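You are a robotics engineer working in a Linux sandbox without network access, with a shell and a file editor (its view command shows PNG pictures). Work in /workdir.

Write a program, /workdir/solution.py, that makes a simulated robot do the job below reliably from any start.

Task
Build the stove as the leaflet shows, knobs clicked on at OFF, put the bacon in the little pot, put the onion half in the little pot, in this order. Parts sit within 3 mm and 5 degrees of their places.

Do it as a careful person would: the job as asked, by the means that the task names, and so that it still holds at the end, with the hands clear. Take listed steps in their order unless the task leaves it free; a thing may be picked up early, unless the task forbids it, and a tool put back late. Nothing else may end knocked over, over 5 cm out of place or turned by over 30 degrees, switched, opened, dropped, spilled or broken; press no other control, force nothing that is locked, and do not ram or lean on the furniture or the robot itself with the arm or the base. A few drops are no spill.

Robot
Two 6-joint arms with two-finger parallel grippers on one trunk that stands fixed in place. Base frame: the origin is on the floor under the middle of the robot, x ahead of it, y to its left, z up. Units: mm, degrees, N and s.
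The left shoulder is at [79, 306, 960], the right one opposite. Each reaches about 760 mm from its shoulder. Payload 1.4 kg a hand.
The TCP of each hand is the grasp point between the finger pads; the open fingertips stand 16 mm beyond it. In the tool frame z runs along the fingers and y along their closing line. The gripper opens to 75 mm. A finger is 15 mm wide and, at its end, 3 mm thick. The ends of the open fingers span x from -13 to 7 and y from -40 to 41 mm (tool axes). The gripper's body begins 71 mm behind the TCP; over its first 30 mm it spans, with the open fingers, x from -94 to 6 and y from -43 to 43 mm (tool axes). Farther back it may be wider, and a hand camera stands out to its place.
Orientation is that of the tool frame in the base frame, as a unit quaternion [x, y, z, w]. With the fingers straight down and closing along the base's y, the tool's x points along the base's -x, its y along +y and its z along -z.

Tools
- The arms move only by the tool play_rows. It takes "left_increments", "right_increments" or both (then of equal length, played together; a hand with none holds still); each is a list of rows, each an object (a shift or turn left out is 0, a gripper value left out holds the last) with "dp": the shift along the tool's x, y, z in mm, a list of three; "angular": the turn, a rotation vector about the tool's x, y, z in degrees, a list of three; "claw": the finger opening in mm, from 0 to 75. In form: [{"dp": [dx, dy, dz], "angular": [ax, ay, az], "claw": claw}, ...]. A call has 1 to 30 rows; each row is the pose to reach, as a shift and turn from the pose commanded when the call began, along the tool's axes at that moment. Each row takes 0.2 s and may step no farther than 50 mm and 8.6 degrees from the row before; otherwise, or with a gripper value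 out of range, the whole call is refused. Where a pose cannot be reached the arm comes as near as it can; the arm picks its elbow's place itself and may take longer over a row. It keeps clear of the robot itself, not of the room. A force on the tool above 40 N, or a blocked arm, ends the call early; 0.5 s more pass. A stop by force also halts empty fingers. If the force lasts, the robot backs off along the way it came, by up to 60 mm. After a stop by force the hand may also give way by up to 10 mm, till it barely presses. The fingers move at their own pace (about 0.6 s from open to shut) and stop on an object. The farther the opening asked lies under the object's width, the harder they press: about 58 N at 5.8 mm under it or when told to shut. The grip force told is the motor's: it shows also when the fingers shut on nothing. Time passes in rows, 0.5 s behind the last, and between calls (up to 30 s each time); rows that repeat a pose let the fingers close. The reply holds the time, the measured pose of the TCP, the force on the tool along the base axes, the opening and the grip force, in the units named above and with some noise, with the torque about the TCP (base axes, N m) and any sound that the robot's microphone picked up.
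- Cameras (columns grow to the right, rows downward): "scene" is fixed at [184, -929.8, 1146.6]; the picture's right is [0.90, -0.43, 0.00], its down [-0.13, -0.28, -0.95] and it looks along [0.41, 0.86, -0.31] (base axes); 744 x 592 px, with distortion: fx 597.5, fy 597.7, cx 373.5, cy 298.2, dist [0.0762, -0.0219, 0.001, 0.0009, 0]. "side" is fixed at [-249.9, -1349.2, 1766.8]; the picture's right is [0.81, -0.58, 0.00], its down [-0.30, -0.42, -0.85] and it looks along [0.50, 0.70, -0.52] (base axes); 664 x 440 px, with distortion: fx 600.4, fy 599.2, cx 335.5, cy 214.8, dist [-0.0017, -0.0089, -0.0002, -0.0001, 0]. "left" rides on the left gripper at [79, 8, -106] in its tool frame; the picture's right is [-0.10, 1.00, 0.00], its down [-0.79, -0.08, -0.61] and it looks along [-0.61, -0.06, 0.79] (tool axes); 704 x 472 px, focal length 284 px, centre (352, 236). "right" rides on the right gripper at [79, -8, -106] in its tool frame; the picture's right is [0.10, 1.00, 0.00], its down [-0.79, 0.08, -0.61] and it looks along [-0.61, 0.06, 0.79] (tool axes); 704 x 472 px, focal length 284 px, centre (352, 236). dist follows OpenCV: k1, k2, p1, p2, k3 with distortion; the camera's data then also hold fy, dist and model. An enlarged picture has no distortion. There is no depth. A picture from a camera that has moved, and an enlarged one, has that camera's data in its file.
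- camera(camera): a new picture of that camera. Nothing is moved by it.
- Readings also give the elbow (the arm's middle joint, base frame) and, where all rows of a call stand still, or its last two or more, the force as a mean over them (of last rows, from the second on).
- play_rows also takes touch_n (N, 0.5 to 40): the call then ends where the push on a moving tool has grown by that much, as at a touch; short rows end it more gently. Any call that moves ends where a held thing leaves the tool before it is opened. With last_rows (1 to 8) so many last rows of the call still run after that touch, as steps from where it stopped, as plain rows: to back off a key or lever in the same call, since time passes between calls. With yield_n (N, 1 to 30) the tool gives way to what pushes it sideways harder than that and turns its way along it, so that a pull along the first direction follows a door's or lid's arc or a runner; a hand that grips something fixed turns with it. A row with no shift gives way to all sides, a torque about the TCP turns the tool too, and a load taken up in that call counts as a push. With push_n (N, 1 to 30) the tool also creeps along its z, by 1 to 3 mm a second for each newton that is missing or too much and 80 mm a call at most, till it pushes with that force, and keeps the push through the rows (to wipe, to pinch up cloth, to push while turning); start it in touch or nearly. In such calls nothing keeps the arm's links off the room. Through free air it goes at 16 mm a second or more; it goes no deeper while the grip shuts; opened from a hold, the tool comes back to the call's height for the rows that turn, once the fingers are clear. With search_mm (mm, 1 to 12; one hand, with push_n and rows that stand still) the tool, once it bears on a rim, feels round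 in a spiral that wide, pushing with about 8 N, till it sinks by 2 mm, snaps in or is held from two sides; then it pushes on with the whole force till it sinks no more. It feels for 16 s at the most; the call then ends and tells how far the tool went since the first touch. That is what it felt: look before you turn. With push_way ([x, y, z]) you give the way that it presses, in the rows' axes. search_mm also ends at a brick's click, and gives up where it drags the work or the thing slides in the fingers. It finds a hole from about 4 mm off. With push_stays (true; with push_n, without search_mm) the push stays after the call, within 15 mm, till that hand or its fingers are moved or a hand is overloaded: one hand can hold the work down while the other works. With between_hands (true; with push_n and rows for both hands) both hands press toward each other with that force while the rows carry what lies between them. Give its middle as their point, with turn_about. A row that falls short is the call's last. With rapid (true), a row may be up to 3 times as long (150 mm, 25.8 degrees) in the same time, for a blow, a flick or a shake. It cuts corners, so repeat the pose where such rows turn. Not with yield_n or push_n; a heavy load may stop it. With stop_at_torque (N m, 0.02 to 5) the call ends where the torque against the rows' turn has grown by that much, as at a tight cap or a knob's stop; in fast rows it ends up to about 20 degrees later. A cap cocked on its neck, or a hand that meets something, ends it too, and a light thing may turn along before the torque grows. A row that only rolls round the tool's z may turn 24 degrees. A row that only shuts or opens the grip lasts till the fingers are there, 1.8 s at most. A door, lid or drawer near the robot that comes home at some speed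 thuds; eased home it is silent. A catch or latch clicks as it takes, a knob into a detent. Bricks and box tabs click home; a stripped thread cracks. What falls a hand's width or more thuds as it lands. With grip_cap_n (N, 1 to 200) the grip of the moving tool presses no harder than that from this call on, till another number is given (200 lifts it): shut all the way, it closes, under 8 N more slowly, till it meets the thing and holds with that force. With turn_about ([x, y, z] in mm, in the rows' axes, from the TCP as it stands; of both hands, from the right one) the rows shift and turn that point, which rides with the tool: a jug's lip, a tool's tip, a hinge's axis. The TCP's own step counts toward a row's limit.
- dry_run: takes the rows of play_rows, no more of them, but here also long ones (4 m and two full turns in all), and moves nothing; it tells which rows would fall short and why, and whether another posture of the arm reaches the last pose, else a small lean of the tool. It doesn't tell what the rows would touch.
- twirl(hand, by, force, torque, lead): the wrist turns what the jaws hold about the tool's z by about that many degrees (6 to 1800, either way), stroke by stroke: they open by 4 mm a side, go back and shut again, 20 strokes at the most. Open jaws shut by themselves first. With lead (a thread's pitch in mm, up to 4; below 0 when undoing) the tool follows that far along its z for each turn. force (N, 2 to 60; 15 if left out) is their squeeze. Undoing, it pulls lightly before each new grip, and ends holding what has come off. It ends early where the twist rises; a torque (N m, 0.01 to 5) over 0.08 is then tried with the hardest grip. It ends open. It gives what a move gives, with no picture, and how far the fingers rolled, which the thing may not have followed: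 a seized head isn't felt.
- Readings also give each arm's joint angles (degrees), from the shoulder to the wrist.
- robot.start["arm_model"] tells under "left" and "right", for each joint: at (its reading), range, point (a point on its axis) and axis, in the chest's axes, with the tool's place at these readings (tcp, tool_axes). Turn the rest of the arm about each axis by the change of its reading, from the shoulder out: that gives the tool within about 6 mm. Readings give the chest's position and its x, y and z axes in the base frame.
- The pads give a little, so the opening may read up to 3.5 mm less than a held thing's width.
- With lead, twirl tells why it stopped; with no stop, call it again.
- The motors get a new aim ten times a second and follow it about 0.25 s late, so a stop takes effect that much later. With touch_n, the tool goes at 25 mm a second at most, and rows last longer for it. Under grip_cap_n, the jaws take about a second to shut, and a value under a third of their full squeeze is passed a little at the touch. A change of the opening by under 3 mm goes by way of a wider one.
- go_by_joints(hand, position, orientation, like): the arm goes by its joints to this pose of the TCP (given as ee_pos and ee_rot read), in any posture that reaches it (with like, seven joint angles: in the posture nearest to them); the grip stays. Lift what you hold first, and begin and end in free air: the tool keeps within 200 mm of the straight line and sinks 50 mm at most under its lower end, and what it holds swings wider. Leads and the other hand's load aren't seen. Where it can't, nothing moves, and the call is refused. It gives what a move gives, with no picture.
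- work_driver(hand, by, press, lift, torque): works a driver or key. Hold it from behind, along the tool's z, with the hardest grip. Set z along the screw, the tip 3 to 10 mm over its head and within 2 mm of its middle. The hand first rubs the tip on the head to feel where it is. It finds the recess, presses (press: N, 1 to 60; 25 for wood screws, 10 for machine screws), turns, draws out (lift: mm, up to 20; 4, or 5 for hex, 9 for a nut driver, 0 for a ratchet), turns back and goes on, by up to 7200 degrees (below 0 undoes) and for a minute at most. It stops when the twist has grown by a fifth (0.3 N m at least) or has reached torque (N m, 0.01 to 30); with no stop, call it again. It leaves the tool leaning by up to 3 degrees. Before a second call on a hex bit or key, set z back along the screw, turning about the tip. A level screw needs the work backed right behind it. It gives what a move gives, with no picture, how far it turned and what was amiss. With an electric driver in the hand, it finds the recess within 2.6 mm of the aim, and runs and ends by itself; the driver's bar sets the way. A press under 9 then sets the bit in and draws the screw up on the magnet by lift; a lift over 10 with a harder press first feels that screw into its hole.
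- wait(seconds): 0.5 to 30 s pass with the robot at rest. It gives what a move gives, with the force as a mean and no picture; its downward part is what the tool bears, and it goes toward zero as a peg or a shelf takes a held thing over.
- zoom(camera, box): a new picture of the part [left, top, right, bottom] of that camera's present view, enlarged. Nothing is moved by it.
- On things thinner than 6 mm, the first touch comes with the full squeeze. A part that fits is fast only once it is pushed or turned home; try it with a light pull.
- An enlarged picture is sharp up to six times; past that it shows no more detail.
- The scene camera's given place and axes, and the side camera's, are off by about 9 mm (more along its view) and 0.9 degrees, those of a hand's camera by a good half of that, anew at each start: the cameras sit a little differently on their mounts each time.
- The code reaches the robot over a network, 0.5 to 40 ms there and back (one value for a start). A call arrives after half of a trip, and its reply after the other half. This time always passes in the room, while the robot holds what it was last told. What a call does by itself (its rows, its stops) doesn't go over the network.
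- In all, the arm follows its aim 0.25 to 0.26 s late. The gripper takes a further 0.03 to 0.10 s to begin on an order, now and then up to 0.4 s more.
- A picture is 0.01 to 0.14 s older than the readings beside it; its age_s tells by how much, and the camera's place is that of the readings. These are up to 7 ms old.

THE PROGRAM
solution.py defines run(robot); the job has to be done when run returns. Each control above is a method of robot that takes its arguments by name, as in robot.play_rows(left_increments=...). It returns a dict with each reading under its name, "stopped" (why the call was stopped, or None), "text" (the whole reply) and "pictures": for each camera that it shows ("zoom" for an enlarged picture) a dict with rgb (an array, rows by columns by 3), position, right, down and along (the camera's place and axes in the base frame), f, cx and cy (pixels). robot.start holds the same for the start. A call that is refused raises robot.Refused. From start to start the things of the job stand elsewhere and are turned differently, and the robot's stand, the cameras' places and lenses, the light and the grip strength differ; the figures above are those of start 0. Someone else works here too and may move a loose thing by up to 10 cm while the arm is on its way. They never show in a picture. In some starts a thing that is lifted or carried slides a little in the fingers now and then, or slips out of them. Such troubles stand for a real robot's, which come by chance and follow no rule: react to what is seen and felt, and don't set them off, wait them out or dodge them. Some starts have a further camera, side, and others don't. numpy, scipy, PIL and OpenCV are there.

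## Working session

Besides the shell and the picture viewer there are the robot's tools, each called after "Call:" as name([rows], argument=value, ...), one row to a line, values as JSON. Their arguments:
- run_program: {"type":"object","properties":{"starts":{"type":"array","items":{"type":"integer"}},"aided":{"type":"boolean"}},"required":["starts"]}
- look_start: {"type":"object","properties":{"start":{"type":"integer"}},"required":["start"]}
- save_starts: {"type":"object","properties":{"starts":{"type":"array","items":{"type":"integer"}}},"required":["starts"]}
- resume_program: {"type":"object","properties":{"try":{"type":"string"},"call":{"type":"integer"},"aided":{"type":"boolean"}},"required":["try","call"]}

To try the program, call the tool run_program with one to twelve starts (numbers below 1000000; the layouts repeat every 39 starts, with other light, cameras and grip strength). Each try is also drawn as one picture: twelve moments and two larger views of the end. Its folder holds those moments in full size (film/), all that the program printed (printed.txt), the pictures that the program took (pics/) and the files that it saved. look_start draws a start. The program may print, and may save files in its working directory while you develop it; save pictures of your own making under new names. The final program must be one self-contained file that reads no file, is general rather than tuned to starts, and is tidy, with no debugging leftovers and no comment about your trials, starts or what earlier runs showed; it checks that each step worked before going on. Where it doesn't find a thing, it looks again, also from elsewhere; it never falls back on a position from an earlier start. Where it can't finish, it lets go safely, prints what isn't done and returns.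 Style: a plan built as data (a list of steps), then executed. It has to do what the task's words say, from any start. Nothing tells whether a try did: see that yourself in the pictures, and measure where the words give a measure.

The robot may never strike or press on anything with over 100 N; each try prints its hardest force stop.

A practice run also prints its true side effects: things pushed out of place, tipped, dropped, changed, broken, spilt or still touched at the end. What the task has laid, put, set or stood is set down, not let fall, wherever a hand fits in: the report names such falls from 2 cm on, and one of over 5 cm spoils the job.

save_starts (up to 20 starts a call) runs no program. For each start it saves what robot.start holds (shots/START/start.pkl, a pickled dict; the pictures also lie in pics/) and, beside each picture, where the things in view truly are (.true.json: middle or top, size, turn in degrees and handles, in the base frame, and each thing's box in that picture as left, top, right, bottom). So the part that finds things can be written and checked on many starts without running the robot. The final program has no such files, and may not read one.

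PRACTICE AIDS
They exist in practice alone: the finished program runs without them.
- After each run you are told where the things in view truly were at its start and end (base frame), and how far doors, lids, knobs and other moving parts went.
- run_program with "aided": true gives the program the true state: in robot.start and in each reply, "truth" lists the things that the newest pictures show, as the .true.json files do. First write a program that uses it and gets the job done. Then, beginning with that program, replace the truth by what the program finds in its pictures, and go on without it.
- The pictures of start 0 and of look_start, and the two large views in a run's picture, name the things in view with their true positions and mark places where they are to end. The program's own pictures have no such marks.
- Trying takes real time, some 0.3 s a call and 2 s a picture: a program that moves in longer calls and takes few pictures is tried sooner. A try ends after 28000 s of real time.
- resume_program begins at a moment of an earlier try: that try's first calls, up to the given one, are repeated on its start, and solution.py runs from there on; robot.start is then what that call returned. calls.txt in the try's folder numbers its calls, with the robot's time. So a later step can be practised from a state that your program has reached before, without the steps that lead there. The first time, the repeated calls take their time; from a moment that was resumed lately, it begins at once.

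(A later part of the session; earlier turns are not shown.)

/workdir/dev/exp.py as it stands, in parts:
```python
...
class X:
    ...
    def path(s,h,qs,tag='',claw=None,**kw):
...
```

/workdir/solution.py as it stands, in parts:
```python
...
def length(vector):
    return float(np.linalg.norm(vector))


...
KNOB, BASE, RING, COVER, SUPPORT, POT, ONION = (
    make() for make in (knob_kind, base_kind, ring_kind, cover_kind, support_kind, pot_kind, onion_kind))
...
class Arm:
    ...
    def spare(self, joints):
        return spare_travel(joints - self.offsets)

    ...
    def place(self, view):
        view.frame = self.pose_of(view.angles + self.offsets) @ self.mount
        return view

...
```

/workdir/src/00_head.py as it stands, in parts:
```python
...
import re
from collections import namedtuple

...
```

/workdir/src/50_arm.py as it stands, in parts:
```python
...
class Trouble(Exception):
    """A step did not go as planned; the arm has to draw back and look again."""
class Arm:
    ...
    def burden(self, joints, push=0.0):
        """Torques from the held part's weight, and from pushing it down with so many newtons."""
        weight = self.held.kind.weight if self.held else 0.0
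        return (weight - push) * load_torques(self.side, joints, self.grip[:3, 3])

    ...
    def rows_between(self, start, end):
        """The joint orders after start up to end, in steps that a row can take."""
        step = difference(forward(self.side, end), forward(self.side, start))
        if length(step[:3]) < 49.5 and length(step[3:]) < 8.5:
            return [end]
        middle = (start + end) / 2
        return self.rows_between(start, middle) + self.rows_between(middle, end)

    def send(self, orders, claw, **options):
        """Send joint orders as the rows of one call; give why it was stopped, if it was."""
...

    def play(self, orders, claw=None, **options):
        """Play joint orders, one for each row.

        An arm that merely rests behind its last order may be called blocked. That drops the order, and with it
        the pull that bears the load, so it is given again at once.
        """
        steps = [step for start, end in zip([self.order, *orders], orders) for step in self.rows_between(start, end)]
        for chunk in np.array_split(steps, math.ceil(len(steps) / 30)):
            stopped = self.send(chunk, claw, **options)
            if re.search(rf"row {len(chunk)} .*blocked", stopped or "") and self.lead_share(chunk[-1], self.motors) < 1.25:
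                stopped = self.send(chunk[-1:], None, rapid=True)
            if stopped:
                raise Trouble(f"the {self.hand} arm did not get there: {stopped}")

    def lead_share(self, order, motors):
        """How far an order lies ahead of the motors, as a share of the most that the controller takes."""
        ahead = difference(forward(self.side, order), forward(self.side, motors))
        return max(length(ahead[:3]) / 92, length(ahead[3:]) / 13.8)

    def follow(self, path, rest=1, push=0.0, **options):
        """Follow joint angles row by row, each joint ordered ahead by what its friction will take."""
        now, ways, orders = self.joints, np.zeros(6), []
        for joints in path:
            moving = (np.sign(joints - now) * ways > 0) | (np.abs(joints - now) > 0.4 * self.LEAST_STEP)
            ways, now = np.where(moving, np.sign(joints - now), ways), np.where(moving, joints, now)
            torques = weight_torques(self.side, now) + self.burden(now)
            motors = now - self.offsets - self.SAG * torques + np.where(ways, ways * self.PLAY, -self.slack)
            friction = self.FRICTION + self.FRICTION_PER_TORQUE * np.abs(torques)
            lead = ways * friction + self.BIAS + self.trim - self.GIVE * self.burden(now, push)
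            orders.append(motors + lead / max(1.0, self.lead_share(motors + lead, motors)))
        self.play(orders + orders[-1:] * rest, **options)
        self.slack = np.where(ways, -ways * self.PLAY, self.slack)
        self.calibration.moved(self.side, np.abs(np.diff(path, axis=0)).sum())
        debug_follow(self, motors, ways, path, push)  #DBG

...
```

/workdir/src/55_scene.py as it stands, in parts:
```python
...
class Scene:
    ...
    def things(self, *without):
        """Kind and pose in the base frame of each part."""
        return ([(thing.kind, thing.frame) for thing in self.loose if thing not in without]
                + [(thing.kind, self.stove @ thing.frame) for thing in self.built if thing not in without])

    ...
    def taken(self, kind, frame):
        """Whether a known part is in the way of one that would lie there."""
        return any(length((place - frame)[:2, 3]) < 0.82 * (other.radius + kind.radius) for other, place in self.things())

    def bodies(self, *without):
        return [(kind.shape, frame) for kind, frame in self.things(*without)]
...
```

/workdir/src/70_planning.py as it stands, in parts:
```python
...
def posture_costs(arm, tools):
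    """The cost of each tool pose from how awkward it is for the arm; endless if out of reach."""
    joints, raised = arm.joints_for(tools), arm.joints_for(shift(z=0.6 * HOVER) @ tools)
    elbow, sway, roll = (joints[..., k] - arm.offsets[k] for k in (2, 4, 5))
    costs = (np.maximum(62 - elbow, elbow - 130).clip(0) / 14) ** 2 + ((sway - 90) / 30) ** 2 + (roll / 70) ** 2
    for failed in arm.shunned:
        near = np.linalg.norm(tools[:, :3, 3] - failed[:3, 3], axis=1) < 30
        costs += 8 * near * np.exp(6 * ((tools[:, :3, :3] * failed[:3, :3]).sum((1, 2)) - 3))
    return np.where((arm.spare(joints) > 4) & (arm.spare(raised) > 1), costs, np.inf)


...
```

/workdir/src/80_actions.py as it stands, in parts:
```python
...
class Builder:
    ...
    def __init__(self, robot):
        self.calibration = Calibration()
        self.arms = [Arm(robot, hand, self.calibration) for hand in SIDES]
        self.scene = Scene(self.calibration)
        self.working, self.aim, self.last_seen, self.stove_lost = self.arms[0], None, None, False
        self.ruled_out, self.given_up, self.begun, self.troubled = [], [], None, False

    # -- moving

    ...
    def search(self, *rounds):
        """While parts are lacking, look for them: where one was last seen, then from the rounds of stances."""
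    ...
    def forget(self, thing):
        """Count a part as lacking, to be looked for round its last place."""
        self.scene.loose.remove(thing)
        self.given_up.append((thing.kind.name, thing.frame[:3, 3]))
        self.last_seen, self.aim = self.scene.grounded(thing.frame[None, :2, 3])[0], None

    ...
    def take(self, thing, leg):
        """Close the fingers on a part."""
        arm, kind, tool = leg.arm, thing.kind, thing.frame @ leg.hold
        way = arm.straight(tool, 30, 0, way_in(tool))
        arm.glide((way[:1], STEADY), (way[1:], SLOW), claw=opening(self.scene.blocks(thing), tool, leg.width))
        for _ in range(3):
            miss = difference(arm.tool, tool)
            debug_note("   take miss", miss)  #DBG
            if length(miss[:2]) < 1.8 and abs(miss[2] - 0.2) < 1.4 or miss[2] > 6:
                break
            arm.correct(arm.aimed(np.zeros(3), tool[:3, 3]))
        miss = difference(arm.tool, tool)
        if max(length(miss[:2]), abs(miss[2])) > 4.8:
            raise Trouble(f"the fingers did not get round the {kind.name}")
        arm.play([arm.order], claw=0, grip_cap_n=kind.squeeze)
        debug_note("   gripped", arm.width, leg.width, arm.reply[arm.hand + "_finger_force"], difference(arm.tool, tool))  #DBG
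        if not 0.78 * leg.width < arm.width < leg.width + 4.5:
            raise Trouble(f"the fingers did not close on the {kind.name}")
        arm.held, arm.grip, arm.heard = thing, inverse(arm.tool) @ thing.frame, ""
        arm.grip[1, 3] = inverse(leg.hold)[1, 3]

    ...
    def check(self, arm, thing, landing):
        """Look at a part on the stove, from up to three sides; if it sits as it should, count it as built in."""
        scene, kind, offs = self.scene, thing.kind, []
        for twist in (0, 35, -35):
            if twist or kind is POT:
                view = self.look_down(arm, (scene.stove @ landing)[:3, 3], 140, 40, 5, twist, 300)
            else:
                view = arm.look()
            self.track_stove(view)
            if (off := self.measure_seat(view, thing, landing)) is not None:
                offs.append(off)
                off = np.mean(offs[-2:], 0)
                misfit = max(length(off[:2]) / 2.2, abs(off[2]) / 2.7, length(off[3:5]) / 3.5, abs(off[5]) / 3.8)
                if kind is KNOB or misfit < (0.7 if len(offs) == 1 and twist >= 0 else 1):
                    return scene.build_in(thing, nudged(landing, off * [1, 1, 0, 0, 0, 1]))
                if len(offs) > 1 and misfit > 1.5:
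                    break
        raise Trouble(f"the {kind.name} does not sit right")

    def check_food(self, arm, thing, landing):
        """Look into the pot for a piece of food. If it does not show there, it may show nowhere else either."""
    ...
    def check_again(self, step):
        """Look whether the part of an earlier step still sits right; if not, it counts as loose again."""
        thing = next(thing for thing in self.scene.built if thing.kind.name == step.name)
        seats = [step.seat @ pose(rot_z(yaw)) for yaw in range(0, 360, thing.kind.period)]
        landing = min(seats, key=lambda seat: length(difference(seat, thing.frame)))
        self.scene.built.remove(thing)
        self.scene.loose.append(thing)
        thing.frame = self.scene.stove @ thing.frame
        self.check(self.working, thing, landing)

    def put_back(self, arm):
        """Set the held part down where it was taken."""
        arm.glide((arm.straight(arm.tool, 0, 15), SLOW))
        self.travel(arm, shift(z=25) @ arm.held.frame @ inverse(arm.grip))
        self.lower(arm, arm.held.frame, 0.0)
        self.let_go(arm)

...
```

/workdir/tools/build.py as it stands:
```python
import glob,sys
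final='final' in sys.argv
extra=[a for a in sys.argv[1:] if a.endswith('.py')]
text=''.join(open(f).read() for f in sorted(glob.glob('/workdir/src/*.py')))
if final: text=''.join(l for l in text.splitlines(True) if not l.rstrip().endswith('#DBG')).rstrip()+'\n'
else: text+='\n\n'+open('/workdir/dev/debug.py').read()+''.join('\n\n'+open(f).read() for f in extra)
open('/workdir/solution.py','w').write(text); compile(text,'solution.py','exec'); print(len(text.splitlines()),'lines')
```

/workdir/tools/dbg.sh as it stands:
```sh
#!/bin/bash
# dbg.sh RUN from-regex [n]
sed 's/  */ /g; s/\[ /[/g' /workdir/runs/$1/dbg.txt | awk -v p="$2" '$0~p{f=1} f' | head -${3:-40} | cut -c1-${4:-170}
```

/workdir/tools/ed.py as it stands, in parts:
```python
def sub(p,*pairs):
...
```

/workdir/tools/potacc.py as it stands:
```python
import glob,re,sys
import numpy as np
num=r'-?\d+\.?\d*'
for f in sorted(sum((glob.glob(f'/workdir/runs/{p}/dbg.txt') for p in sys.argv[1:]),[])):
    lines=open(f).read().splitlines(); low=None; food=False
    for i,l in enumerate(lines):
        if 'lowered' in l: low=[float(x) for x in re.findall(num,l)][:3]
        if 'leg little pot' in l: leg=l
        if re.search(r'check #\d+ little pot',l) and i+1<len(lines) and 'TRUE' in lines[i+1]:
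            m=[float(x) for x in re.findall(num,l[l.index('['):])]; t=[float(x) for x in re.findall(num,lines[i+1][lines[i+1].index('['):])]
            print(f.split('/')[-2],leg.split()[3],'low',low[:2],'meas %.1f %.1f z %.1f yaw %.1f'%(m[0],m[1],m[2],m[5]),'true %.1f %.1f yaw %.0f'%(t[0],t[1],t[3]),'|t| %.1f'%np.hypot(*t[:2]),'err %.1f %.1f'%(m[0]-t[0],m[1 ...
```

```bash
cd /workdir; tools/dbg.sh 028_start2 'STEP put a black cover' 100 175 | grep -v -E "candidate|line up|kept/|stove 0" | head -64; tools/dbg.sh 028_start2 'STEP click' 40 200 | grep -B6 -A3 "out of reach, appr" | head -14
```

```text
STEP put a black cover on the left ring 422.37
 leg black cover left 6.44 tilt 16.00 final True [42.09 58.21 63.42 42.81 87.24 -7.71] [33.08 21.6 110.05 32.44 88.96 -1.78]
 inspect #37 black cover 0.87 114 [2.29 2.54 -0.73 -0.58 -0.29 0. ] lean 0.37 z 755.42
 leg black cover left 4.13 tilt 16.00 final True [41.6 57.57 64.91 41.38 86.87 -8.1 ] [33.08 21.6 110.05 32.44 88.96 -1.78]
 take miss [-1.96 2.78 -4.59 0.47 0.4 -0.11]
 take miss [-0.96 0.22 -2.29 -0.25 0.2 -0.27]
 take miss [1.57 -1.09 2.96 -0.52 -0.49 -0.21]
 gripped 54.90 56 60.30 [-2.45 2.01 -2.64 0.16 0.49 -0.23]
 in hand #38 black cover 0.83 80 [1.78 0.06 0.29 -0.05 0.99 -0.01] lean 1.13 z 848.08
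 lowered [0.61 -1.14 3.38 -0.45 -0.19 0.1 ] (-4.20 3.00 3.80)
 lowered [0.54 -1.12 2.96 -0.46 -0.13 0.1 ] (-4.30 2.70 4.50)
 check #39 black cover 0.76 114 [-1.29 -1.29 4.73 -3.49 3.58 0.01] lean 5.00 z 827.77
 TRUE black cover [-0.73 -1.63] z 827.00 yaw 0.00 tilt 7
 check #40 black cover 0.82 115 [-1.52 -1.49 4.34 -3.52 4.63 0. ] lean 5.82 z 827.26
 TRUE black cover [-0.73 -1.63] z 827.00 yaw 0.00 tilt 7
TROUBLE the black cover does not sit right
STEP put a black cover on the left ring 466.10
 leg black cover left 4.02 tilt 8.00 final True [33.01 23.39 106.56 36.71 86.32 -11.64] [33.22 28.69 99.78 43.69 89.18 -1.86]
 inspect #41 black cover 0.67 114 [0.13 -0.12 -0.36 2.26 1.31 0.15] lean 3.31 z 827.75
 leg black cover left 1.67 tilt 8.00 final True [33.62 25.51 103.39 40.08 87.62 -11.17] [33.22 28.69 99.78 43.69 89.18 -1.86]
 take miss [0.53 -0.4 0.56 0.09 -0.03 0.2 ]
 gripped 54.50 56 60.20 [0.41 -0.38 0.37 0.15 -0.04 0.24]
 in hand #42 black cover 0.78 86 [0.71 0.37 1. -0.94 -1.17 0.26] lean 1.47 z 847.12
 lowered [0.63 -1.26 4.35 -0.46 -0.42 -0.33] (-2.70 2.10 3.50)
 lowered [0.57 -1.24 3.54 -0.37 -0.27 -0.34] (-4.10 3.10 3.80)
 in hand #43 black cover 0.83 86 [-0.21 -0.06 0.31 0.04 -0.4 0. ] lean 0.38 z 848.59
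 lowered [-0.78 0.57 -0.09 0.33 0.25 0.06] (-3.50 1.80 1.60)
 check #44 black cover 0.79 113 [0.83 0.82 1.11 1.69 -1.18 -0.01] lean 2.06 z 824.07
 TRUE black cover [1.37 0.26] z 823.00 yaw -0.00 tilt 0
STEP put a black cover on the right ring 537.98
 leg black cover left 10.74 tilt 36.00 final True [64.72 59.86 62.73 49.52 78.88 82.06] [-5.71 51.64 78.97 82.51 73.05 23.91]
 inspect #45 black cover 0.84 102 [1.79 0.62 -6.91 2.26 3.2 0.77] lean 25.05 z 753.01
 leg black cover left 10.85 tilt 36.00 final True [63.7 56.74 71.91 40.89 76.62 91.43] [-5.71 51.64 78.97 82.51 73.05 23.91]
 take miss [0.5 -1.05 -0.09 -0.09 -0.02 0.25]
 gripped 54.50 56 60.30 [0.14 -1.86 -0.09 -0.09 0.27 0.27]
 in hand #46 black cover 0.92 64 [0.97 -0.19 0.36 0.61 1.43 0.49] lean 2.06 z 840.23
 lowered [-1.63 0.4 -1.05 -0.06 0.48 0.27] (-3.20 0.00 1.00)
 check #47 black cover 0.90 88 [0.72 2.06 1.27 -0.96 0.31 0. ] lean 1.01 z 823.51
 TRUE black cover [-0.33 1.77] z 823.00 yaw 0.00 tilt 0
 check #48 black cover 0.86 115 [0.09 2.75 0.57 0.57 0.04 -0. ] lean 0.57 z 822.77
 TRUE black cover [-0.33 1.77] z 823.00 yaw 0.00 tilt 0
 check #49 black cover 0.76 115 [0.79 2.79 1.53 1.01 -1.21 -0. ] lean 1.58 z 823.59
 TRUE black cover [-0.33 1.77] z 823.00 yaw 0.00 tilt 0
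TROUBLE the black cover does not sit right
STEP put a black cover on the right ring 579.41
 leg black cover left 4.04 tilt 8.00 final True [8.41 15.46 118.8 39.47 89.61 -6.92] [7.91 15.22 119.67 37.59 88.61 -7.27]
 inspect #50 black cover 0.87 113 [0.28 -1.33 -2.51 -1.2 -1.42 0.01] lean 0.32 z 821.94
 leg black cover left 1.85 tilt 0.00 final True [8.59 21.63 111.98 46.49 89.58 -6.73] [8.46 22.46 110.81 47.15 89.62 -6.87]
 take miss [0.92 -0.94 0.62 -0.23 0.04 -0.04]
 gripped 54.40 56 59.40 [0.98 -0.99 0.39 -0.24 -0. -0.05]
 in hand #51 black cover 0.75 83 [0.13 0.11 0.21 -0.39 1.62 -0.03] lean 1.69 z 847.79
 lowered [1.22 -0.23 3.68 0.11 -0.31 0.12] (-4.00 0.50 4.80)
 lowered [1.43 -0.27 3.23 0.12 -0.2 0.13] (-2.70 0.60 6.20)
 in hand #52 black cover 0.72 83 [0.05 0.04 -0.01 0.21 -0.02 0.01] lean 0.16 z 848.58
 lowered [-2.01 0.15 0.02 0. 0.43 0.12] (-3.40 -0.10 1.80)
 check #53 black cover 0.75 113 [0.41 2.13 1.43 1.89 -0.75 0.01] lean 2.03 z 823.88
 TRUE black cover [-0.33 1.77] z 823.00 yaw 0.00 tilt 0
 check #54 black cover 0.79 115 [-0.02 2.08 0.59 0.68 0. 0. ] lean 0.68 z 823.02
 TRUE black cover [-0.33 1.77] z 823.00 yaw 0.00 tilt 0
 check #55 black cover 0.76 115 [0.32 1.75 1.04 0.96 -1.1 -0. ] lean 1.46 z 823.37
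 TRUE black cover [-0.33 1.77] z 823.00 yaw 0.00 tilt 0
TROUBLE the black cover does not sit right
STEP put a black cover on the right ring 622.11
 leg black cover left 4.00 tilt 8.00 final True [7.84 15.65 118.58 39.44 90.96 2.59] [7.93 15.11 119.71 37.67 88.73 -7.1 ]
 line up [0. 3.11 0. 0.09 -0.08 0. ]
 lowered [-0.01 -0.3 -0.67 -0.23 0.25 -0.07] (-1.70 -0.70 1.00)
STEP click the right knob on at OFF 183.57
 leg knob left 4.27 tilt 8.00 final True [67.35 56.19 66.98 48.66 89.06 -2.87] [9.87 38.79 89.68 44.22 87.5 -14.91]
 inspect #21 knob 0.76 213 [-1.74 -2.25 -3.91 0.18 0.03 3.1 ] lean 0.19 z 753.38
 leg knob left 3.89 tilt 8.00 final True [67.92 56.79 66.04 49.26 88.23 -9.15] [10.27 38.36 89.64 45.12 86.24 -24.44]
 REPLY None (left hand out of reach, approached as far as the arm can: row 3 (row 3: the arm would meet the robot's body; short by 6.0 mm and 2.0 degrees)) ()
TROUBLE the left arm did not get there: out of reach
STEP click the right knob on at OFF 200.76
 leg knob left 9.19 tilt 10.00 final True [58.96 62.19 59.02 62.1 79.92 71.41] [0.53 47.9 76.46 61.91 81.33 55.08]
```

```bash
cd /workdir/tools; cat ed.py; python - <<'E'
from ed import sub
sub('50_arm.py',
(('    def play(self, orders, claw=None, **options):','    def lead_share(self'),
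'''    def play(self, orders, claw=None, endings=None, **options):
        """Play joint orders, one for each row. endings are the rows to add where a call ends on that order.

        An arm that merely rests behind its last order may be called blocked. That drops the order, and with it
        the pull that bears the load, so it is given again at once.
        """
        rows = []
        for order, following, ending in itertools.zip_longest(orders, orders[1:], endings or ()):
            rows += self.rows_between(rows[-1] if rows else self.order, order)
            if following is not None and len(rows) + len(self.rows_between(order, following)) <= 27:
                continue
            rows += ending or []
            stopped = self.send(rows, claw, **options)
            if re.search(rf"row {len(rows)} .*blocked", stopped or "") and self.lead_share(rows[-1], self.motors) < 1.25:
                stopped = self.send(rows[-1:], None, rapid=True)
                stopped = None if "blocked" in (stopped or "") else stopped
            if stopped:
                raise Trouble(f"the {self.hand} arm did not get there: {stopped}")
            rows = []

'''),
('''        """Follow joint angles row by row, each joint ordered ahead by what its friction will take."""
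        now, ways, orders = self.joints, np.zeros(6), []
        for joints in path:
''','''        """Follow joint angles row by row, each joint ordered ahead by what its load and its friction will take.

        Where that is far ahead, a call ends on an order that only bears the load.
        """
        now, ways, orders, endings = self.joints, np.zeros(6), [], []
        for joints in path + path[-1:] * rest:
'''),
(('            friction = self.FRICTION + ','        self.slack = np.where(ways'),
'''            lead = self.BIAS + self.trim - self.GIVE * self.burden(now, push)
            bearing = motors + lead / max(1.0, self.lead_share(motors + lead, motors))
            orders.append(bearing + ways * (self.FRICTION + self.FRICTION_PER_TORQUE * np.abs(torques)))
            endings.append([orders[-1], orders[-1], bearing] * int(self.lead_share(orders[-1], motors) > 0.6))
        self.play(orders, endings=endings, **options)
'''))
E
sed -n '/def follow/,/def correct/p' ../src/50_arm.py; grep -n "follow(" ../src/*.py
```

```text
def sub(p,*pairs):
    p='/workdir/src/'+p; s=open(p).read()
    for a,b in pairs:
        if isinstance(a,tuple):
            i=s.index(a[0]); j=s.index(a[1],i) if a[1] else len(s); s=s[:i]+b+s[j:]
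        else:
            assert s.count(a)==1,(p,a,s.count(a)); s=s.replace(a,b)
    open(p,'w').write(s)
    def follow(self, path, rest=1, push=0.0, **options):
        """Follow joint angles row by row, each joint ordered ahead by what its load and its friction will take.

        Where that is far ahead, a call ends on an order that only bears the load.
        """
        now, ways, orders, endings = self.joints, np.zeros(6), [], []
        for joints in path + path[-1:] * rest:
            moving = (np.sign(joints - now) * ways > 0) | (np.abs(joints - now) > 0.4 * self.LEAST_STEP)
            ways, now = np.where(moving, np.sign(joints - now), ways), np.where(moving, joints, now)
            torques = weight_torques(self.side, now) + self.burden(now)
            motors = now - self.offsets - self.SAG * torques + np.where(ways, ways * self.PLAY, -self.slack)
            lead = self.BIAS + self.trim - self.GIVE * self.burden(now, push)
            bearing = motors + lead / max(1.0, self.lead_share(motors + lead, motors))
            orders.append(bearing + ways * (self.FRICTION + self.FRICTION_PER_TORQUE * np.abs(torques)))
            endings.append([orders[-1], orders[-1], bearing] * int(self.lead_share(orders[-1], motors) > 0.6))
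        self.play(orders, endings=endings, **options)
        self.slack = np.where(ways, -ways * self.PLAY, self.slack)
        self.calibration.moved(self.side, np.abs(np.diff(path, axis=0)).sum())
        debug_follow(self, motors, ways, path, push)  #DBG

    def correct(self, joints):
../src/50_arm.py:256:    def follow(self, path, rest=1, push=0.0, **options):
../src/50_arm.py:274:        debug_follow(self, motors, ways, path, push)  #DBG
../src/50_arm.py:279:        self.follow([joints])
../src/50_arm.py:306:        self.follow(path[1:], **options)
../src/80_actions.py:315:                arm.follow([seated], push=push)
../src/80_actions.py:347:        arm.follow([arm.joints], rest=0)
```

```bash
cd /workdir/tools; python - <<'E'
from ed import sub
sub('70_planning.py',
('''    return np.where((arm.spare(joints) > 4) & (arm.spare(raised) > 1), costs, np.inf)
''','''    lacking = np.maximum(4 - arm.spare(joints), 1 - arm.spare(raised)).clip(0)
    return np.where(lacking < 4, costs + 5 * lacking, np.inf)
'''))
sub('55_scene.py',
('''        return any(length((place - frame)[:2, 3]) < 0.82 * (other.radius + kind.radius) for other, place in self.things())
''','''        return any(length((place - frame)[:2, 3]) < 0.82 * (other.radius + kind.radius) for other, place in self.things()
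                   if other.name == kind.name or place[2, 3] + other.height > frame[2, 3] + 4)
'''))
sub('80_actions.py',
('''        self.ruled_out, self.given_up, self.begun, self.troubled = [], [], None, False
''','''        self.ruled_out, self.given_up, self.begun, self.troubled = [], [], None, False
        self.misfits = Counter()
'''),
('''        """Look at a part on the stove, from up to three sides; if it sits as it should, count it as built in."""
        scene, kind, offs = self.scene, thing.kind, []
''','''        """Look at a part on the stove, from up to three sides; if it sits as it should, count it as built in.

        At first only a very good seat will do, since the measuring has its errors too.
        """
        scene, kind, offs = self.scene, thing.kind, []
        leeway = min((1.8 if kind is POT else 2.2) + 0.25 * self.misfits[thing], 2.7)
'''),
('length(off[:2]) / 2.2, abs','length(off[:2]) / leeway, abs'),
('''                    break
        raise Trouble(f"the {kind.name} does not sit right")
''','''                    break
        self.misfits[thing] += 1
        raise Trouble(f"the {kind.name} does not sit right")
'''),
('''        thing.frame = self.scene.stove @ thing.frame
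        self.check(''','''        thing.frame = self.scene.stove @ thing.frame
        self.misfits[thing] += 2
        self.check('''),
('''        for _ in range(3):
            if arm.held and arm.width < 2:
                arm.held.frame = arm.tool @ arm.grip
                self.forget(arm.held)
                arm.held = None
            try:
                if arm.held:
                    self.put_back(arm)
            except Trouble as trouble:
                print(trouble)
        arm.held, arm.trim = None, np.zeros(6)
''','''        for _ in range(3):
            try:
                if arm.held and arm.width >= 2:
                    self.put_back(arm)
            except Trouble as trouble:
                print(trouble)
        if arm.held:
            arm.held.frame = arm.tool @ arm.grip
            self.forget(arm.held)
        arm.held, arm.trim = None, np.zeros(6)
'''))
E
cat ../src/00_head.py; sed -i 's/^from collections import namedtuple/from collections import Counter, namedtuple/' ../src/00_head.py; cd ..; python tools/build.py; export OMP_NUM_THREADS=1 OPENBLAS_NUM_THREADS=1; python -c "
import ast;ast.parse(open('solution.py').read())"
```

```text
"""Build the table stove as its leaflet shows, then put the bacon and the onion half in the little pot."""

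import itertools
import math
import re
from collections import namedtuple

import cv2
import numpy as np
from scipy.ndimage import maximum_filter
from scipy.spatial.transform import Rotation


2179 lines
```

Call:
run_program(starts=[2,11,0,14,15,17], aided=true)

```text
start 2: the program ran to its end; ended at 642 s after 312 calls; force stops 0; side effects: none; picture: runs/029_start2/film.png
truly, at the start (base frame, mm): table stove middle [418.0, 173.0, 775.0], turned 93.0 degrees; alloy ring base middle [285.0, 405.0, 758.0], turned -90.0 degrees; brass flame ring middle [513.0, 398.0, 755.0], turned -46.0 degrees; black flame cover middle [235.0, -198.0, 755.0], turned -121.0 degrees; pan support middle [282.0, 549.0, 774.0], turned -175.0 degrees; alloy ring base middle [377.0, 405.0, 758.0], turned -90.0 degrees; brass flame ring middle [237.0, 158.0, 746.0], turned -59.0 degrees; black flame cover middle [462.0, -48.0, 756.0], turned -90.0 degrees; pan support middle [470.0, 548.0, 774.0], turned -45.0 degrees; little pot middle [468.0, -188.0, 777.0], turned -90.0 degrees; stove knob middle [232.0, -117.0, 760.0], turned 58.0 degrees; stove knob middle [343.0, -128.0, 762.0], turned -90.0 degrees; bacon middle [258.0, -317.0, 753.0], turned -105.0 degrees; little pot top [468.0, -188.0, 753.0], turned 90.0 degrees; onion half middle [350.0, -266.0, 763.0], turned -143.0 degrees; stove grate board middle [400.0, 490.0, 759.0], turned -90.0 degrees
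truly, at the end (base frame, mm): table stove middle [418.0, 173.0, 775.0], turned 93.0 degrees; alloy ring base middle [386.0, 253.0, 806.0], turned -155.0 degrees; brass flame ring middle [395.0, 90.0, 815.0], turned -71.0 degrees; black flame cover middle [386.0, 253.0, 823.0], turned -118.0 degrees; pan support middle [395.0, 90.0, 817.0], turned 93.0 degrees; alloy ring base middle [394.0, 90.0, 806.0], turned -144.0 degrees; brass flame ring middle [386.0, 253.0, 815.0], turned -109.0 degrees; black flame cover middle [394.0, 90.0, 823.0], turned -65.0 degrees; pan support middle [386.0, 253.0, 817.0], turned -87.0 degrees; little pot middle [388.0, 252.0, 870.0], turned -88.0 degrees; stove knob middle [492.0, 222.0, 809.0], turned 93.0 degrees; stove knob middle [496.0, 132.0, 809.0], turned 93.0 degrees; bacon middle [416.0, 245.0, 859.0], turned -13.0 degrees; little pot top [388.0, 252.0, 846.0], turned 92.0 degrees; onion half middle [370.0, 259.0, 860.0], turned -104.0 degrees; stove grate board middle [400.0, 490.0, 759.0], turned -90.0 degrees
the left arm did not get there: out of reach
the left arm did not get there: out of reach
the left arm did not get there: stopped in row 10 (left hand): the held thing left the tool; the commanded pose is now the measured one

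start 11: the program ran to its end; ended at 662 s after 332 calls; force stops 0; side effects: none; picture: runs/029_start11/film.png
truly, at the start (base frame, mm): table stove middle [435.0, 275.0, 775.0], turned -90.0 degrees; alloy ring base middle [228.0, 430.0, 749.0], turned -135.0 degrees; brass flame ring middle [391.0, 495.0, 755.0], turned -46.0 degrees; black flame cover middle [461.0, 30.0, 756.0], turned 143.0 degrees; pan support middle [283.0, 681.0, 774.0], turned 109.0 degrees; alloy ring base middle [264.0, 307.0, 749.0], turned 143.0 degrees; brass flame ring middle [282.0, 52.0, 755.0], turned -90.0 degrees; black flame cover middle [261.0, 149.0, 747.0], turned 157.0 degrees; pan support middle [470.0, 648.0, 774.0], turned -45.0 degrees; little pot middle [481.0, -139.0, 777.0], turned -166.0 degrees; stove knob middle [247.0, -49.0, 762.0], turned -123.0 degrees; stove knob middle [343.0, -28.0, 762.0], turned -90.0 degrees; bacon middle [263.0, -188.0, 758.0], turned -13.0 degrees; little pot top [481.0, -139.0, 753.0], turned 14.0 degrees; onion half middle [348.0, -115.0, 763.0], turned -90.0 degrees; little pot board middle [400.0, -40.0, 759.0], turned -90.0 degrees
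truly, at the end (base frame, mm): table stove middle [435.0, 275.0, 775.0], turned -90.0 degrees; alloy ring base middle [463.0, 357.0, 806.0], turned 165.0 degrees; brass flame ring middle [463.0, 356.0, 815.0], turned -67.0 degrees; black flame cover middle [463.0, 356.0, 823.0], turned 172.0 degrees; pan support middle [462.0, 358.0, 817.0], turned 90.0 degrees; alloy ring base middle [462.0, 193.0, 806.0], turned -168.0 degrees; brass flame ring middle [463.0, 193.0, 815.0], turned -51.0 degrees; black flame cover middle [463.0, 193.0, 823.0], turned -144.0 degrees; pan support middle [462.0, 193.0, 817.0], turned -90.0 degrees; little pot middle [464.0, 192.0, 870.0], turned -89.0 degrees; stove knob middle [359.0, 230.0, 809.0], turned -91.0 degrees; stove knob middle [359.0, 320.0, 809.0], turned -92.0 degrees; bacon middle [492.0, 183.0, 859.0], turned 71.0 degrees; little pot top [464.0, 192.0, 846.0], turned 91.0 degrees; onion half middle [447.0, 195.0, 860.0], turned -60.0 degrees; stove grate board middle [400.0, 590.0, 759.0], turned -90.0 degrees
the little pot does not sit right

start 0: the program ran to its end; ended at 738 s after 351 calls; force stops 0; side effects: onion half was let fall 3 cm into its place; picture: runs/029_start0/film.png
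truly, at the start (base frame, mm): table stove middle [632.0, 75.0, 775.0], turned -88.0 degrees; alloy ring base middle [485.0, 305.0, 758.0], turned -90.0 degrees; brass flame ring middle [456.0, 82.0, 746.0], turned -32.0 degrees; black flame cover middle [498.0, -145.0, 756.0], turned 89.0 degrees; pan support middle [478.0, 448.0, 774.0], turned -69.0 degrees; alloy ring base middle [466.0, 210.0, 749.0], turned 96.0 degrees; brass flame ring middle [465.0, -63.0, 746.0], turned 143.0 degrees; black flame cover middle [605.0, -153.0, 756.0], turned 65.0 degrees; pan support middle [670.0, 448.0, 774.0], turned -45.0 degrees; little pot middle [693.0, -379.0, 776.0], turned 139.0 degrees; stove knob middle [449.0, -246.0, 762.0], turned 13.0 degrees; stove knob middle [525.0, -262.0, 762.0], turned 9.0 degrees; bacon middle [417.0, -318.0, 758.0], turned 14.0 degrees; little pot top [693.0, -375.0, 752.0], turned -41.0 degrees; onion half middle [541.0, -363.0, 763.0], turned -166.0 degrees; stove grate board middle [600.0, 390.0, 759.0], turned -90.0 degrees
truly, at the end (base frame, mm): table stove middle [632.0, 75.0, 775.0], turned -88.0 degrees; alloy ring base middle [662.0, -5.0, 806.0], turned -138.0 degrees; brass flame ring middle [656.0, 157.0, 815.0], turned -20.0 degrees; black flame cover middle [656.0, 157.0, 823.0], turned 120.0 degrees; pan support middle [662.0, -5.0, 817.0], turned -88.0 degrees; alloy ring base middle [657.0, 158.0, 806.0], turned 98.0 degrees; brass flame ring middle [662.0, -5.0, 815.0], turned 156.0 degrees; black flame cover middle [661.0, -5.0, 823.0], turned 77.0 degrees; pan support middle [656.0, 159.0, 817.0], turned -88.0 degrees; little pot middle [660.0, -6.0, 870.0], turned 92.0 degrees; stove knob middle [558.0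, 28.0, 809.0], turned -88.0 degrees; stove knob middle [554.0, 118.0, 809.0], turned -86.0 degrees; bacon middle [687.0, -14.0, 859.0], turned 114.0 degrees; little pot top [660.0, -6.0, 846.0], turned -88.0 degrees; onion half middle [644.0, -10.0, 860.0], turned -137.0 degrees

start 14: the program ran to its end; ended at 588 s after 285 calls; force stops 0; side effects: none; picture: runs/029_start14/film.png
truly, at the start (base frame, mm): table stove middle [535.0, 125.0, 775.0], turned -90.0 degrees; alloy ring base middle [366.0, 278.0, 749.0], turned -99.0 degrees; brass flame ring middle [589.0, 332.0, 755.0], turned -6.0 degrees; black flame cover middle [470.0, -98.0, 756.0], turned -90.0 degrees; pan support middle [412.0, 498.0, 774.0], turned -45.0 degrees; alloy ring base middle [360.0, 185.0, 749.0], turned 157.0 degrees; brass flame ring middle [377.0, -161.0, 755.0], turned -4.0 degrees; black flame cover middle [362.0, 53.0, 747.0], turned -12.0 degrees; pan support middle [583.0, 543.0, 774.0], turned 85.0 degrees; little pot middle [568.0, -238.0, 777.0], turned -90.0 degrees; stove knob middle [295.0, -82.0, 753.0], turned -161.0 degrees; stove knob middle [443.0, -178.0, 762.0], turned -90.0 degrees; bacon middle [377.0, -225.0, 762.0], turned -161.0 degrees; little pot top [568.0, -238.0, 753.0], turned 90.0 degrees; onion half middle [448.0, -265.0, 763.0], turned -90.0 degrees; stove grate board middle [500.0, 440.0, 759.0], turned -90.0 degrees
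truly, at the end (base frame, mm): table stove middle [535.0, 125.0, 775.0], turned -90.0 degrees; alloy ring base middle [563.0, 44.0, 806.0], turned -60.0 degrees; brass flame ring middle [564.0, 43.0, 815.0], turned -27.0 degrees; black flame cover middle [563.0, 207.0, 823.0], turned -61.0 degrees; pan support middle [563.0, 44.0, 817.0], turned -90.0 degrees; alloy ring base middle [562.0, 207.0, 806.0], turned 176.0 degrees; brass flame ring middle [563.0, 206.0, 815.0], turned 35.0 degrees; black flame cover middle [563.0, 43.0, 823.0], turned 7.0 degrees; pan support middle [562.0, 207.0, 817.0], turned 0.0 degrees; little pot middle [563.0, 44.0, 870.0], turned -88.0 degrees; stove knob middle [459.0, 170.0, 809.0], turned -91.0 degrees; stove knob middle [459.0, 80.0, 809.0], turned -91.0 degrees; bacon middle [592.0, 37.0, 859.0], turned -107.0 degrees; little pot top [563.0, 44.0, 846.0], turned 92.0 degrees; onion half middle [545.0, 49.0, 860.0], turned -20.0 degrees; stove grate board middle [500.0, 440.0, 759.0], turned -90.0 degrees
the pan support is not where it was

start 15: the program ran to its end; ended at 518 s after 253 calls; force stops 0; side effects: none; picture: runs/029_start15/film.png
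truly, at the start (base frame, mm): table stove middle [485.0, 225.0, 775.0], turned -90.0 degrees; alloy ring base middle [353.0, 511.0, 758.0], turned -96.0 degrees; brass flame ring middle [572.0, 437.0, 755.0], turned 118.0 degrees; black flame cover middle [302.0, 146.0, 747.0], turned 104.0 degrees; pan support middle [354.0, 630.0, 774.0], turned -178.0 degrees; alloy ring base middle [427.0, 455.0, 758.0], turned -90.0 degrees; brass flame ring middle [314.0, 303.0, 746.0], turned 30.0 degrees; black flame cover middle [551.0, 2.0, 756.0], turned -62.0 degrees; pan support middle [520.0, 696.0, 771.0], turned -14.0 degrees; little pot middle [518.0, -138.0, 777.0], turned -90.0 degrees; stove knob middle [273.0, 44.0, 753.0], turned 9.0 degrees; stove knob middle [413.0, -12.0, 762.0], turned 18.0 degrees; bacon middle [299.0, -148.0, 762.0], turned 92.0 degrees; little pot top [518.0, -138.0, 753.0], turned 90.0 degrees; onion half middle [401.0, -100.0, 763.0], turned -75.0 degrees; stove grate board middle [450.0, 540.0, 759.0], turned -90.0 degrees
truly, at the end (base frame, mm): table stove middle [485.0, 225.0, 775.0], turned -90.0 degrees; alloy ring base middle [513.0, 307.0, 806.0], turned -156.0 degrees; brass flame ring middle [513.0, 144.0, 815.0], turned 98.0 degrees; black flame cover middle [513.0, 307.0, 823.0], turned 154.0 degrees; pan support middle [513.0, 307.0, 817.0], turned 180.0 degrees; alloy ring base middle [513.0, 144.0, 806.0], turned -130.0 degrees; brass flame ring middle [513.0, 307.0, 815.0], turned -10.0 degrees; black flame cover middle [513.0, 144.0, 823.0], turned -52.0 degrees; pan support middle [513.0, 144.0, 817.0], turned -90.0 degrees; little pot middle [514.0, 143.0, 870.0], turned -89.0 degrees; stove knob middle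 [409.0, 180.0, 809.0], turned -90.0 degrees; stove knob middle [409.0, 270.0, 809.0], turned -92.0 degrees; bacon middle [541.0, 137.0, 859.0], turned 159.0 degrees; little pot top [514.0, 143.0, 846.0], turned 91.0 degrees; onion half middle [496.0, 148.0, 860.0], turned -44.0 degrees; stove grate board middle [450.0, 540.0, 759.0], turned -90.0 degrees

start 17: the program ran to its end; ended at 559 s after 274 calls; force stops 0; side effects: none; picture: runs/029_start17/film.png
truly, at the start (base frame, mm): table stove middle [443.0, 224.0, 775.0], turned -89.0 degrees; alloy ring base middle [320.0, 489.0, 758.0], turned 32.0 degrees; brass flame ring middle [418.0, 441.0, 755.0], turned 165.0 degrees; black flame cover middle [404.0, 9.0, 756.0], turned -81.0 degrees; pan support middle [284.0, 657.0, 772.0], turned -167.0 degrees; alloy ring base middle [240.0, 287.0, 749.0], turned 91.0 degrees; brass flame ring middle [241.0, -234.0, 751.0], turned -76.0 degrees; black flame cover middle [492.0, -4.0, 756.0], turned -77.0 degrees; pan support middle [470.0, 598.0, 774.0], turned -45.0 degrees; little pot middle [468.0, -138.0, 777.0], turned -90.0 degrees; stove knob middle [220.0, -99.0, 753.0], turned 27.0 degrees; stove knob middle [361.0, -110.0, 762.0], turned 143.0 degrees; bacon middle [278.0, -165.0, 762.0], turned -78.0 degrees; little pot top [468.0, -138.0, 753.0], turned 90.0 degrees; onion half middle [343.0, -197.0, 763.0], turned -169.0 degrees; little pot board middle [400.0, -90.0, 759.0], turned -90.0 degrees
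truly, at the end (base frame, mm): table stove middle [443.0, 224.0, 775.0], turned -89.0 degrees; alloy ring base middle [469.0, 307.0, 806.0], turned -7.0 degrees; brass flame ring middle [469.0, 307.0, 815.0], turned 135.0 degrees; black flame cover middle [469.0, 307.0, 823.0], turned -29.0 degrees; pan support middle [470.0, 307.0, 817.0], turned 91.0 degrees; alloy ring base middle [473.0, 143.0, 806.0], turned 141.0 degrees; brass flame ring middle [472.0, 143.0, 815.0], turned 7.0 degrees; black flame cover middle [472.0, 142.0, 823.0], turned -46.0 degrees; pan support middle [472.0, 143.0, 817.0], turned -89.0 degrees; little pot middle [473.0, 141.0, 870.0], turned -89.0 degrees; stove knob middle [368.0, 178.0, 809.0], turned -89.0 degrees; stove knob middle [366.0, 268.0, 809.0], turned -87.0 degrees; bacon middle [500.0, 135.0, 859.0], turned -20.0 degrees; little pot top [473.0, 141.0, 846.0], turned 91.0 degrees; onion half middle [455.0, 146.0, 860.0], turned -120.0 degrees; stove grate board middle [400.0, 540.0, 759.0], turned -90.0 degrees
```

```bash
cd /workdir; export OMP_NUM_THREADS=1 OPENBLAS_NUM_THREADS=1; python tools/potacc.py '029*'; python dev/t_potbias.py '029*'; cat dev/t_check.py; ls -la runs/029*/log.pkl | awk '{print $5,$9}'
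```

```text
029_start0 right low [-0.56, 0.06] meas -0.2 -1.0 z -0.1 yaw -0.4 true -0.1 -2.8 yaw 0 |t| 2.8 err -0.1 1.8
029_start0 right low [-0.56, 0.06] meas 0.5 -0.2 z -0.5 yaw 0.1 true -0.1 -2.8 yaw 0 |t| 2.8 err 0.5 2.7
029_start0 right low [2.28, 0.92] meas -0.3 -0.7 z -0.2 yaw -0.2 true -0.1 -2.8 yaw 0 |t| 2.8 err -0.2 2.1
029_start0 right low [2.28, 0.92] meas 0.3 -0.2 z -0.5 yaw 0.1 true -0.1 -2.8 yaw 0 |t| 2.8 err 0.4 2.7
029_start11 right low [-1.18, -0.23] meas 1.8 -1.3 z 0.3 yaw -1.1 true 2.0 -1.0 yaw -1 |t| 2.2 err -0.2 -0.3
029_start11 right low [-1.18, -0.23] meas 1.5 -0.9 z 0.0 yaw -1.1 true 2.0 -1.0 yaw -1 |t| 2.2 err -0.5 0.1
029_start11 left low [3.63, -1.57] meas 0.7 0.8 z -0.1 yaw 1.0 true 1.0 1.0 yaw 1 |t| 1.4 err -0.3 -0.2
029_start11 left low [2.4, -1.08] meas 0.9 0.3 z 0.1 yaw 0.9 true 1.0 1.0 yaw 1 |t| 1.4 err -0.1 -0.7
029_start14 right low [0.02, -0.62] meas -1.7 1.5 z -0.0 yaw 0.3 true -1.0 1.0 yaw 0 |t| 1.4 err -0.7 0.5
029_start14 right low [0.02, -0.62] meas -1.6 1.6 z 0.1 yaw 0.6 true -1.0 1.0 yaw 0 |t| 1.4 err -0.6 0.6
029_start14 right low [-0.7, 1.32] meas -0.8 -0.3 z 0.4 yaw 1.9 true -1.0 0.0 yaw 2 |t| 1.0 err 0.2 -0.3
029_start15 left low [-0.55, 0.81] meas 0.3 1.3 z -0.5 yaw 0.1 true 0.0 1.0 yaw 1 |t| 1.0 err 0.3 0.3
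029_start15 left low [-0.02, -0.38] meas 0.5 1.2 z -0.5 yaw 0.9 true 0.0 1.0 yaw 1 |t| 1.0 err 0.5 0.2
029_start17 left low [-0.89, 0.37] meas 1.8 0.6 z 0.4 yaw 0.1 true 1.5 0.6 yaw 0 |t| 1.6 err 0.3 0.0
029_start17 left low [-0.89, 0.37] meas 1.9 0.5 z -0.4 yaw 0.3 true 1.5 0.6 yaw 0 |t| 1.6 err 0.4 -0.1
029_start17 left low [-0.89, 0.37] meas 1.5 1.1 z 0.6 yaw -0.1 true 1.5 0.6 yaw 0 |t| 1.6 err 0.0 0.5
029_start17 left low [-0.36, -0.1] meas 1.9 0.6 z 0.2 yaw 0.0 true 1.5 0.6 yaw 0 |t| 1.6 err 0.4 0.0
029_start17 left low [-0.36, -0.1] meas 1.8 0.5 z -0.5 yaw 0.3 true 1.5 0.6 yaw 0 |t| 1.6 err 0.3 -0.0
029_start2 left low [-0.01, -0.17] meas -0.6 -1.6 z -0.3 yaw 179.6 true -1.5 -2.2 yaw -1 |t| 2.7 err 1.0 0.6
029_start2 left low [-0.57, -0.27] meas -0.2 -1.8 z 0.2 yaw -0.4 true -1.5 -2.2 yaw -1 |t| 2.7 err 1.3 0.4
29s0 r tilt 52 dist 681 lean u,a -3.7 -0.1 z 0.8 | shift u 0.7 a -1.2 | true shift u 1.6 a -1.6 | a.r 0.94 u.r -0.34
29s11 r tilt 42 dist 632 lean u,a -2.7 1.3 z -0.7 | shift u 0.8 a -1.6 | true shift u 0.2 a -1.0 | a.r 0.91 u.r -0.42
29s11 l tilt 3 dist 424 lean u,a 0.1 -0.6 z 0.9 | shift u 1.3 a 2.9 | true shift u 1.2 a 2.1 | a.r -0.87 u.r -0.49
29s14 r tilt 36 dist 595 lean u,a -3.6 0.8 z -0.3 | shift u 0.5 a 2.0 | true shift u 0.3 a 1.9 | a.r 0.97 u.r -0.24
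29s15 l tilt 40 dist 467 lean u,a -3.3 1.0 z -0.1 | shift u -0.5 a 1.6 | true shift u -0.7 a 1.6 | a.r 0.86 u.r -0.51
29s17 l tilt 33 dist 440 lean u,a -4.0 0.8 z 0.2 | shift u 0.4 a 2.3 | true shift u -0.0 a 2.4 | a.r 0.86 u.r -0.52
29s2 l tilt 36 dist 302 lean u,a -3.1 1.3 z 1.2 | shift u 0.5 a 1.1 | true shift u 0.2 a 2.6 | a.r 0.90 u.r 0.43
exec(open('/workdir/dev/load.py').read())
SH=[k.shape for k in ALLK]+[STOVE,BOARD]
rows=[]
for run in sys.argv[1:]:
    L=getlog(run); prev=None
    for f in L['fits']:
        k=ALLK[f['kind']]
        if f['what']!='check' or k.name in FOOD: continue
        n=n+1 if prev==f['i']-1 else 0; prev=f['i']
        S=[fr for j,fr in f['others'] if j==10][0]; T=L['looks'][f['i']]['truth']
        if not T: continue
        T=T.get('things',T) if isinstance(T,dict) else T
        st=[t for t in T if t['name']=='table stove'][0]; ST=pose(rot_z(st['yaw']),(*st['centre'][:2],792))
        c=[(carry(S@inverse(ST),t['centre']),t) for t in T if t['name']==TRUE_NAMES.get(k.name,k.name) and 'centre' in t]
        true,t=min(c,key=lambda p:length((p[0]-f['expected'][:3,3])[:2]))
        eye=f['view'][:3,3]; mid=carry(f['frame'],UP*k.height/2); way=mid-eye; A=rot_z(heading(way)).T
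        dz=f['frame'][2,3]-f['expected'][2,3]; flat=mid-way*dz/way[2]
        rows.append((k.name,n,np.degrees(np.arcsin(-unit(way)[2])),length(way),*(A@(mid-true))[:2],dz,*(A@(flat-true))[:2],f['score']))
for name in sorted({r[0] for r in rows}):
    for n in (0,1):
        R=np.array([r[2:] for r in rows if r[0]==name and min(r[1],1)==n])
        if len(R): print('%-12s'%name,n,len(R),'mean',R.mean(0).round(1),'sd',R.std(0).round(1)[2:7])
for r in rows:
    if r[1]: print('%-12s'%r[0],r[1],np.round(r[2:],1))
32842529 runs/029_start0/log.pkl
33454177 runs/029_start11/log.pkl
32068837 runs/029_start14/log.pkl
28832587 runs/029_start15/log.pkl
30012859 runs/029_start17/log.pkl
34722309 runs/029_start2/log.pkl
```

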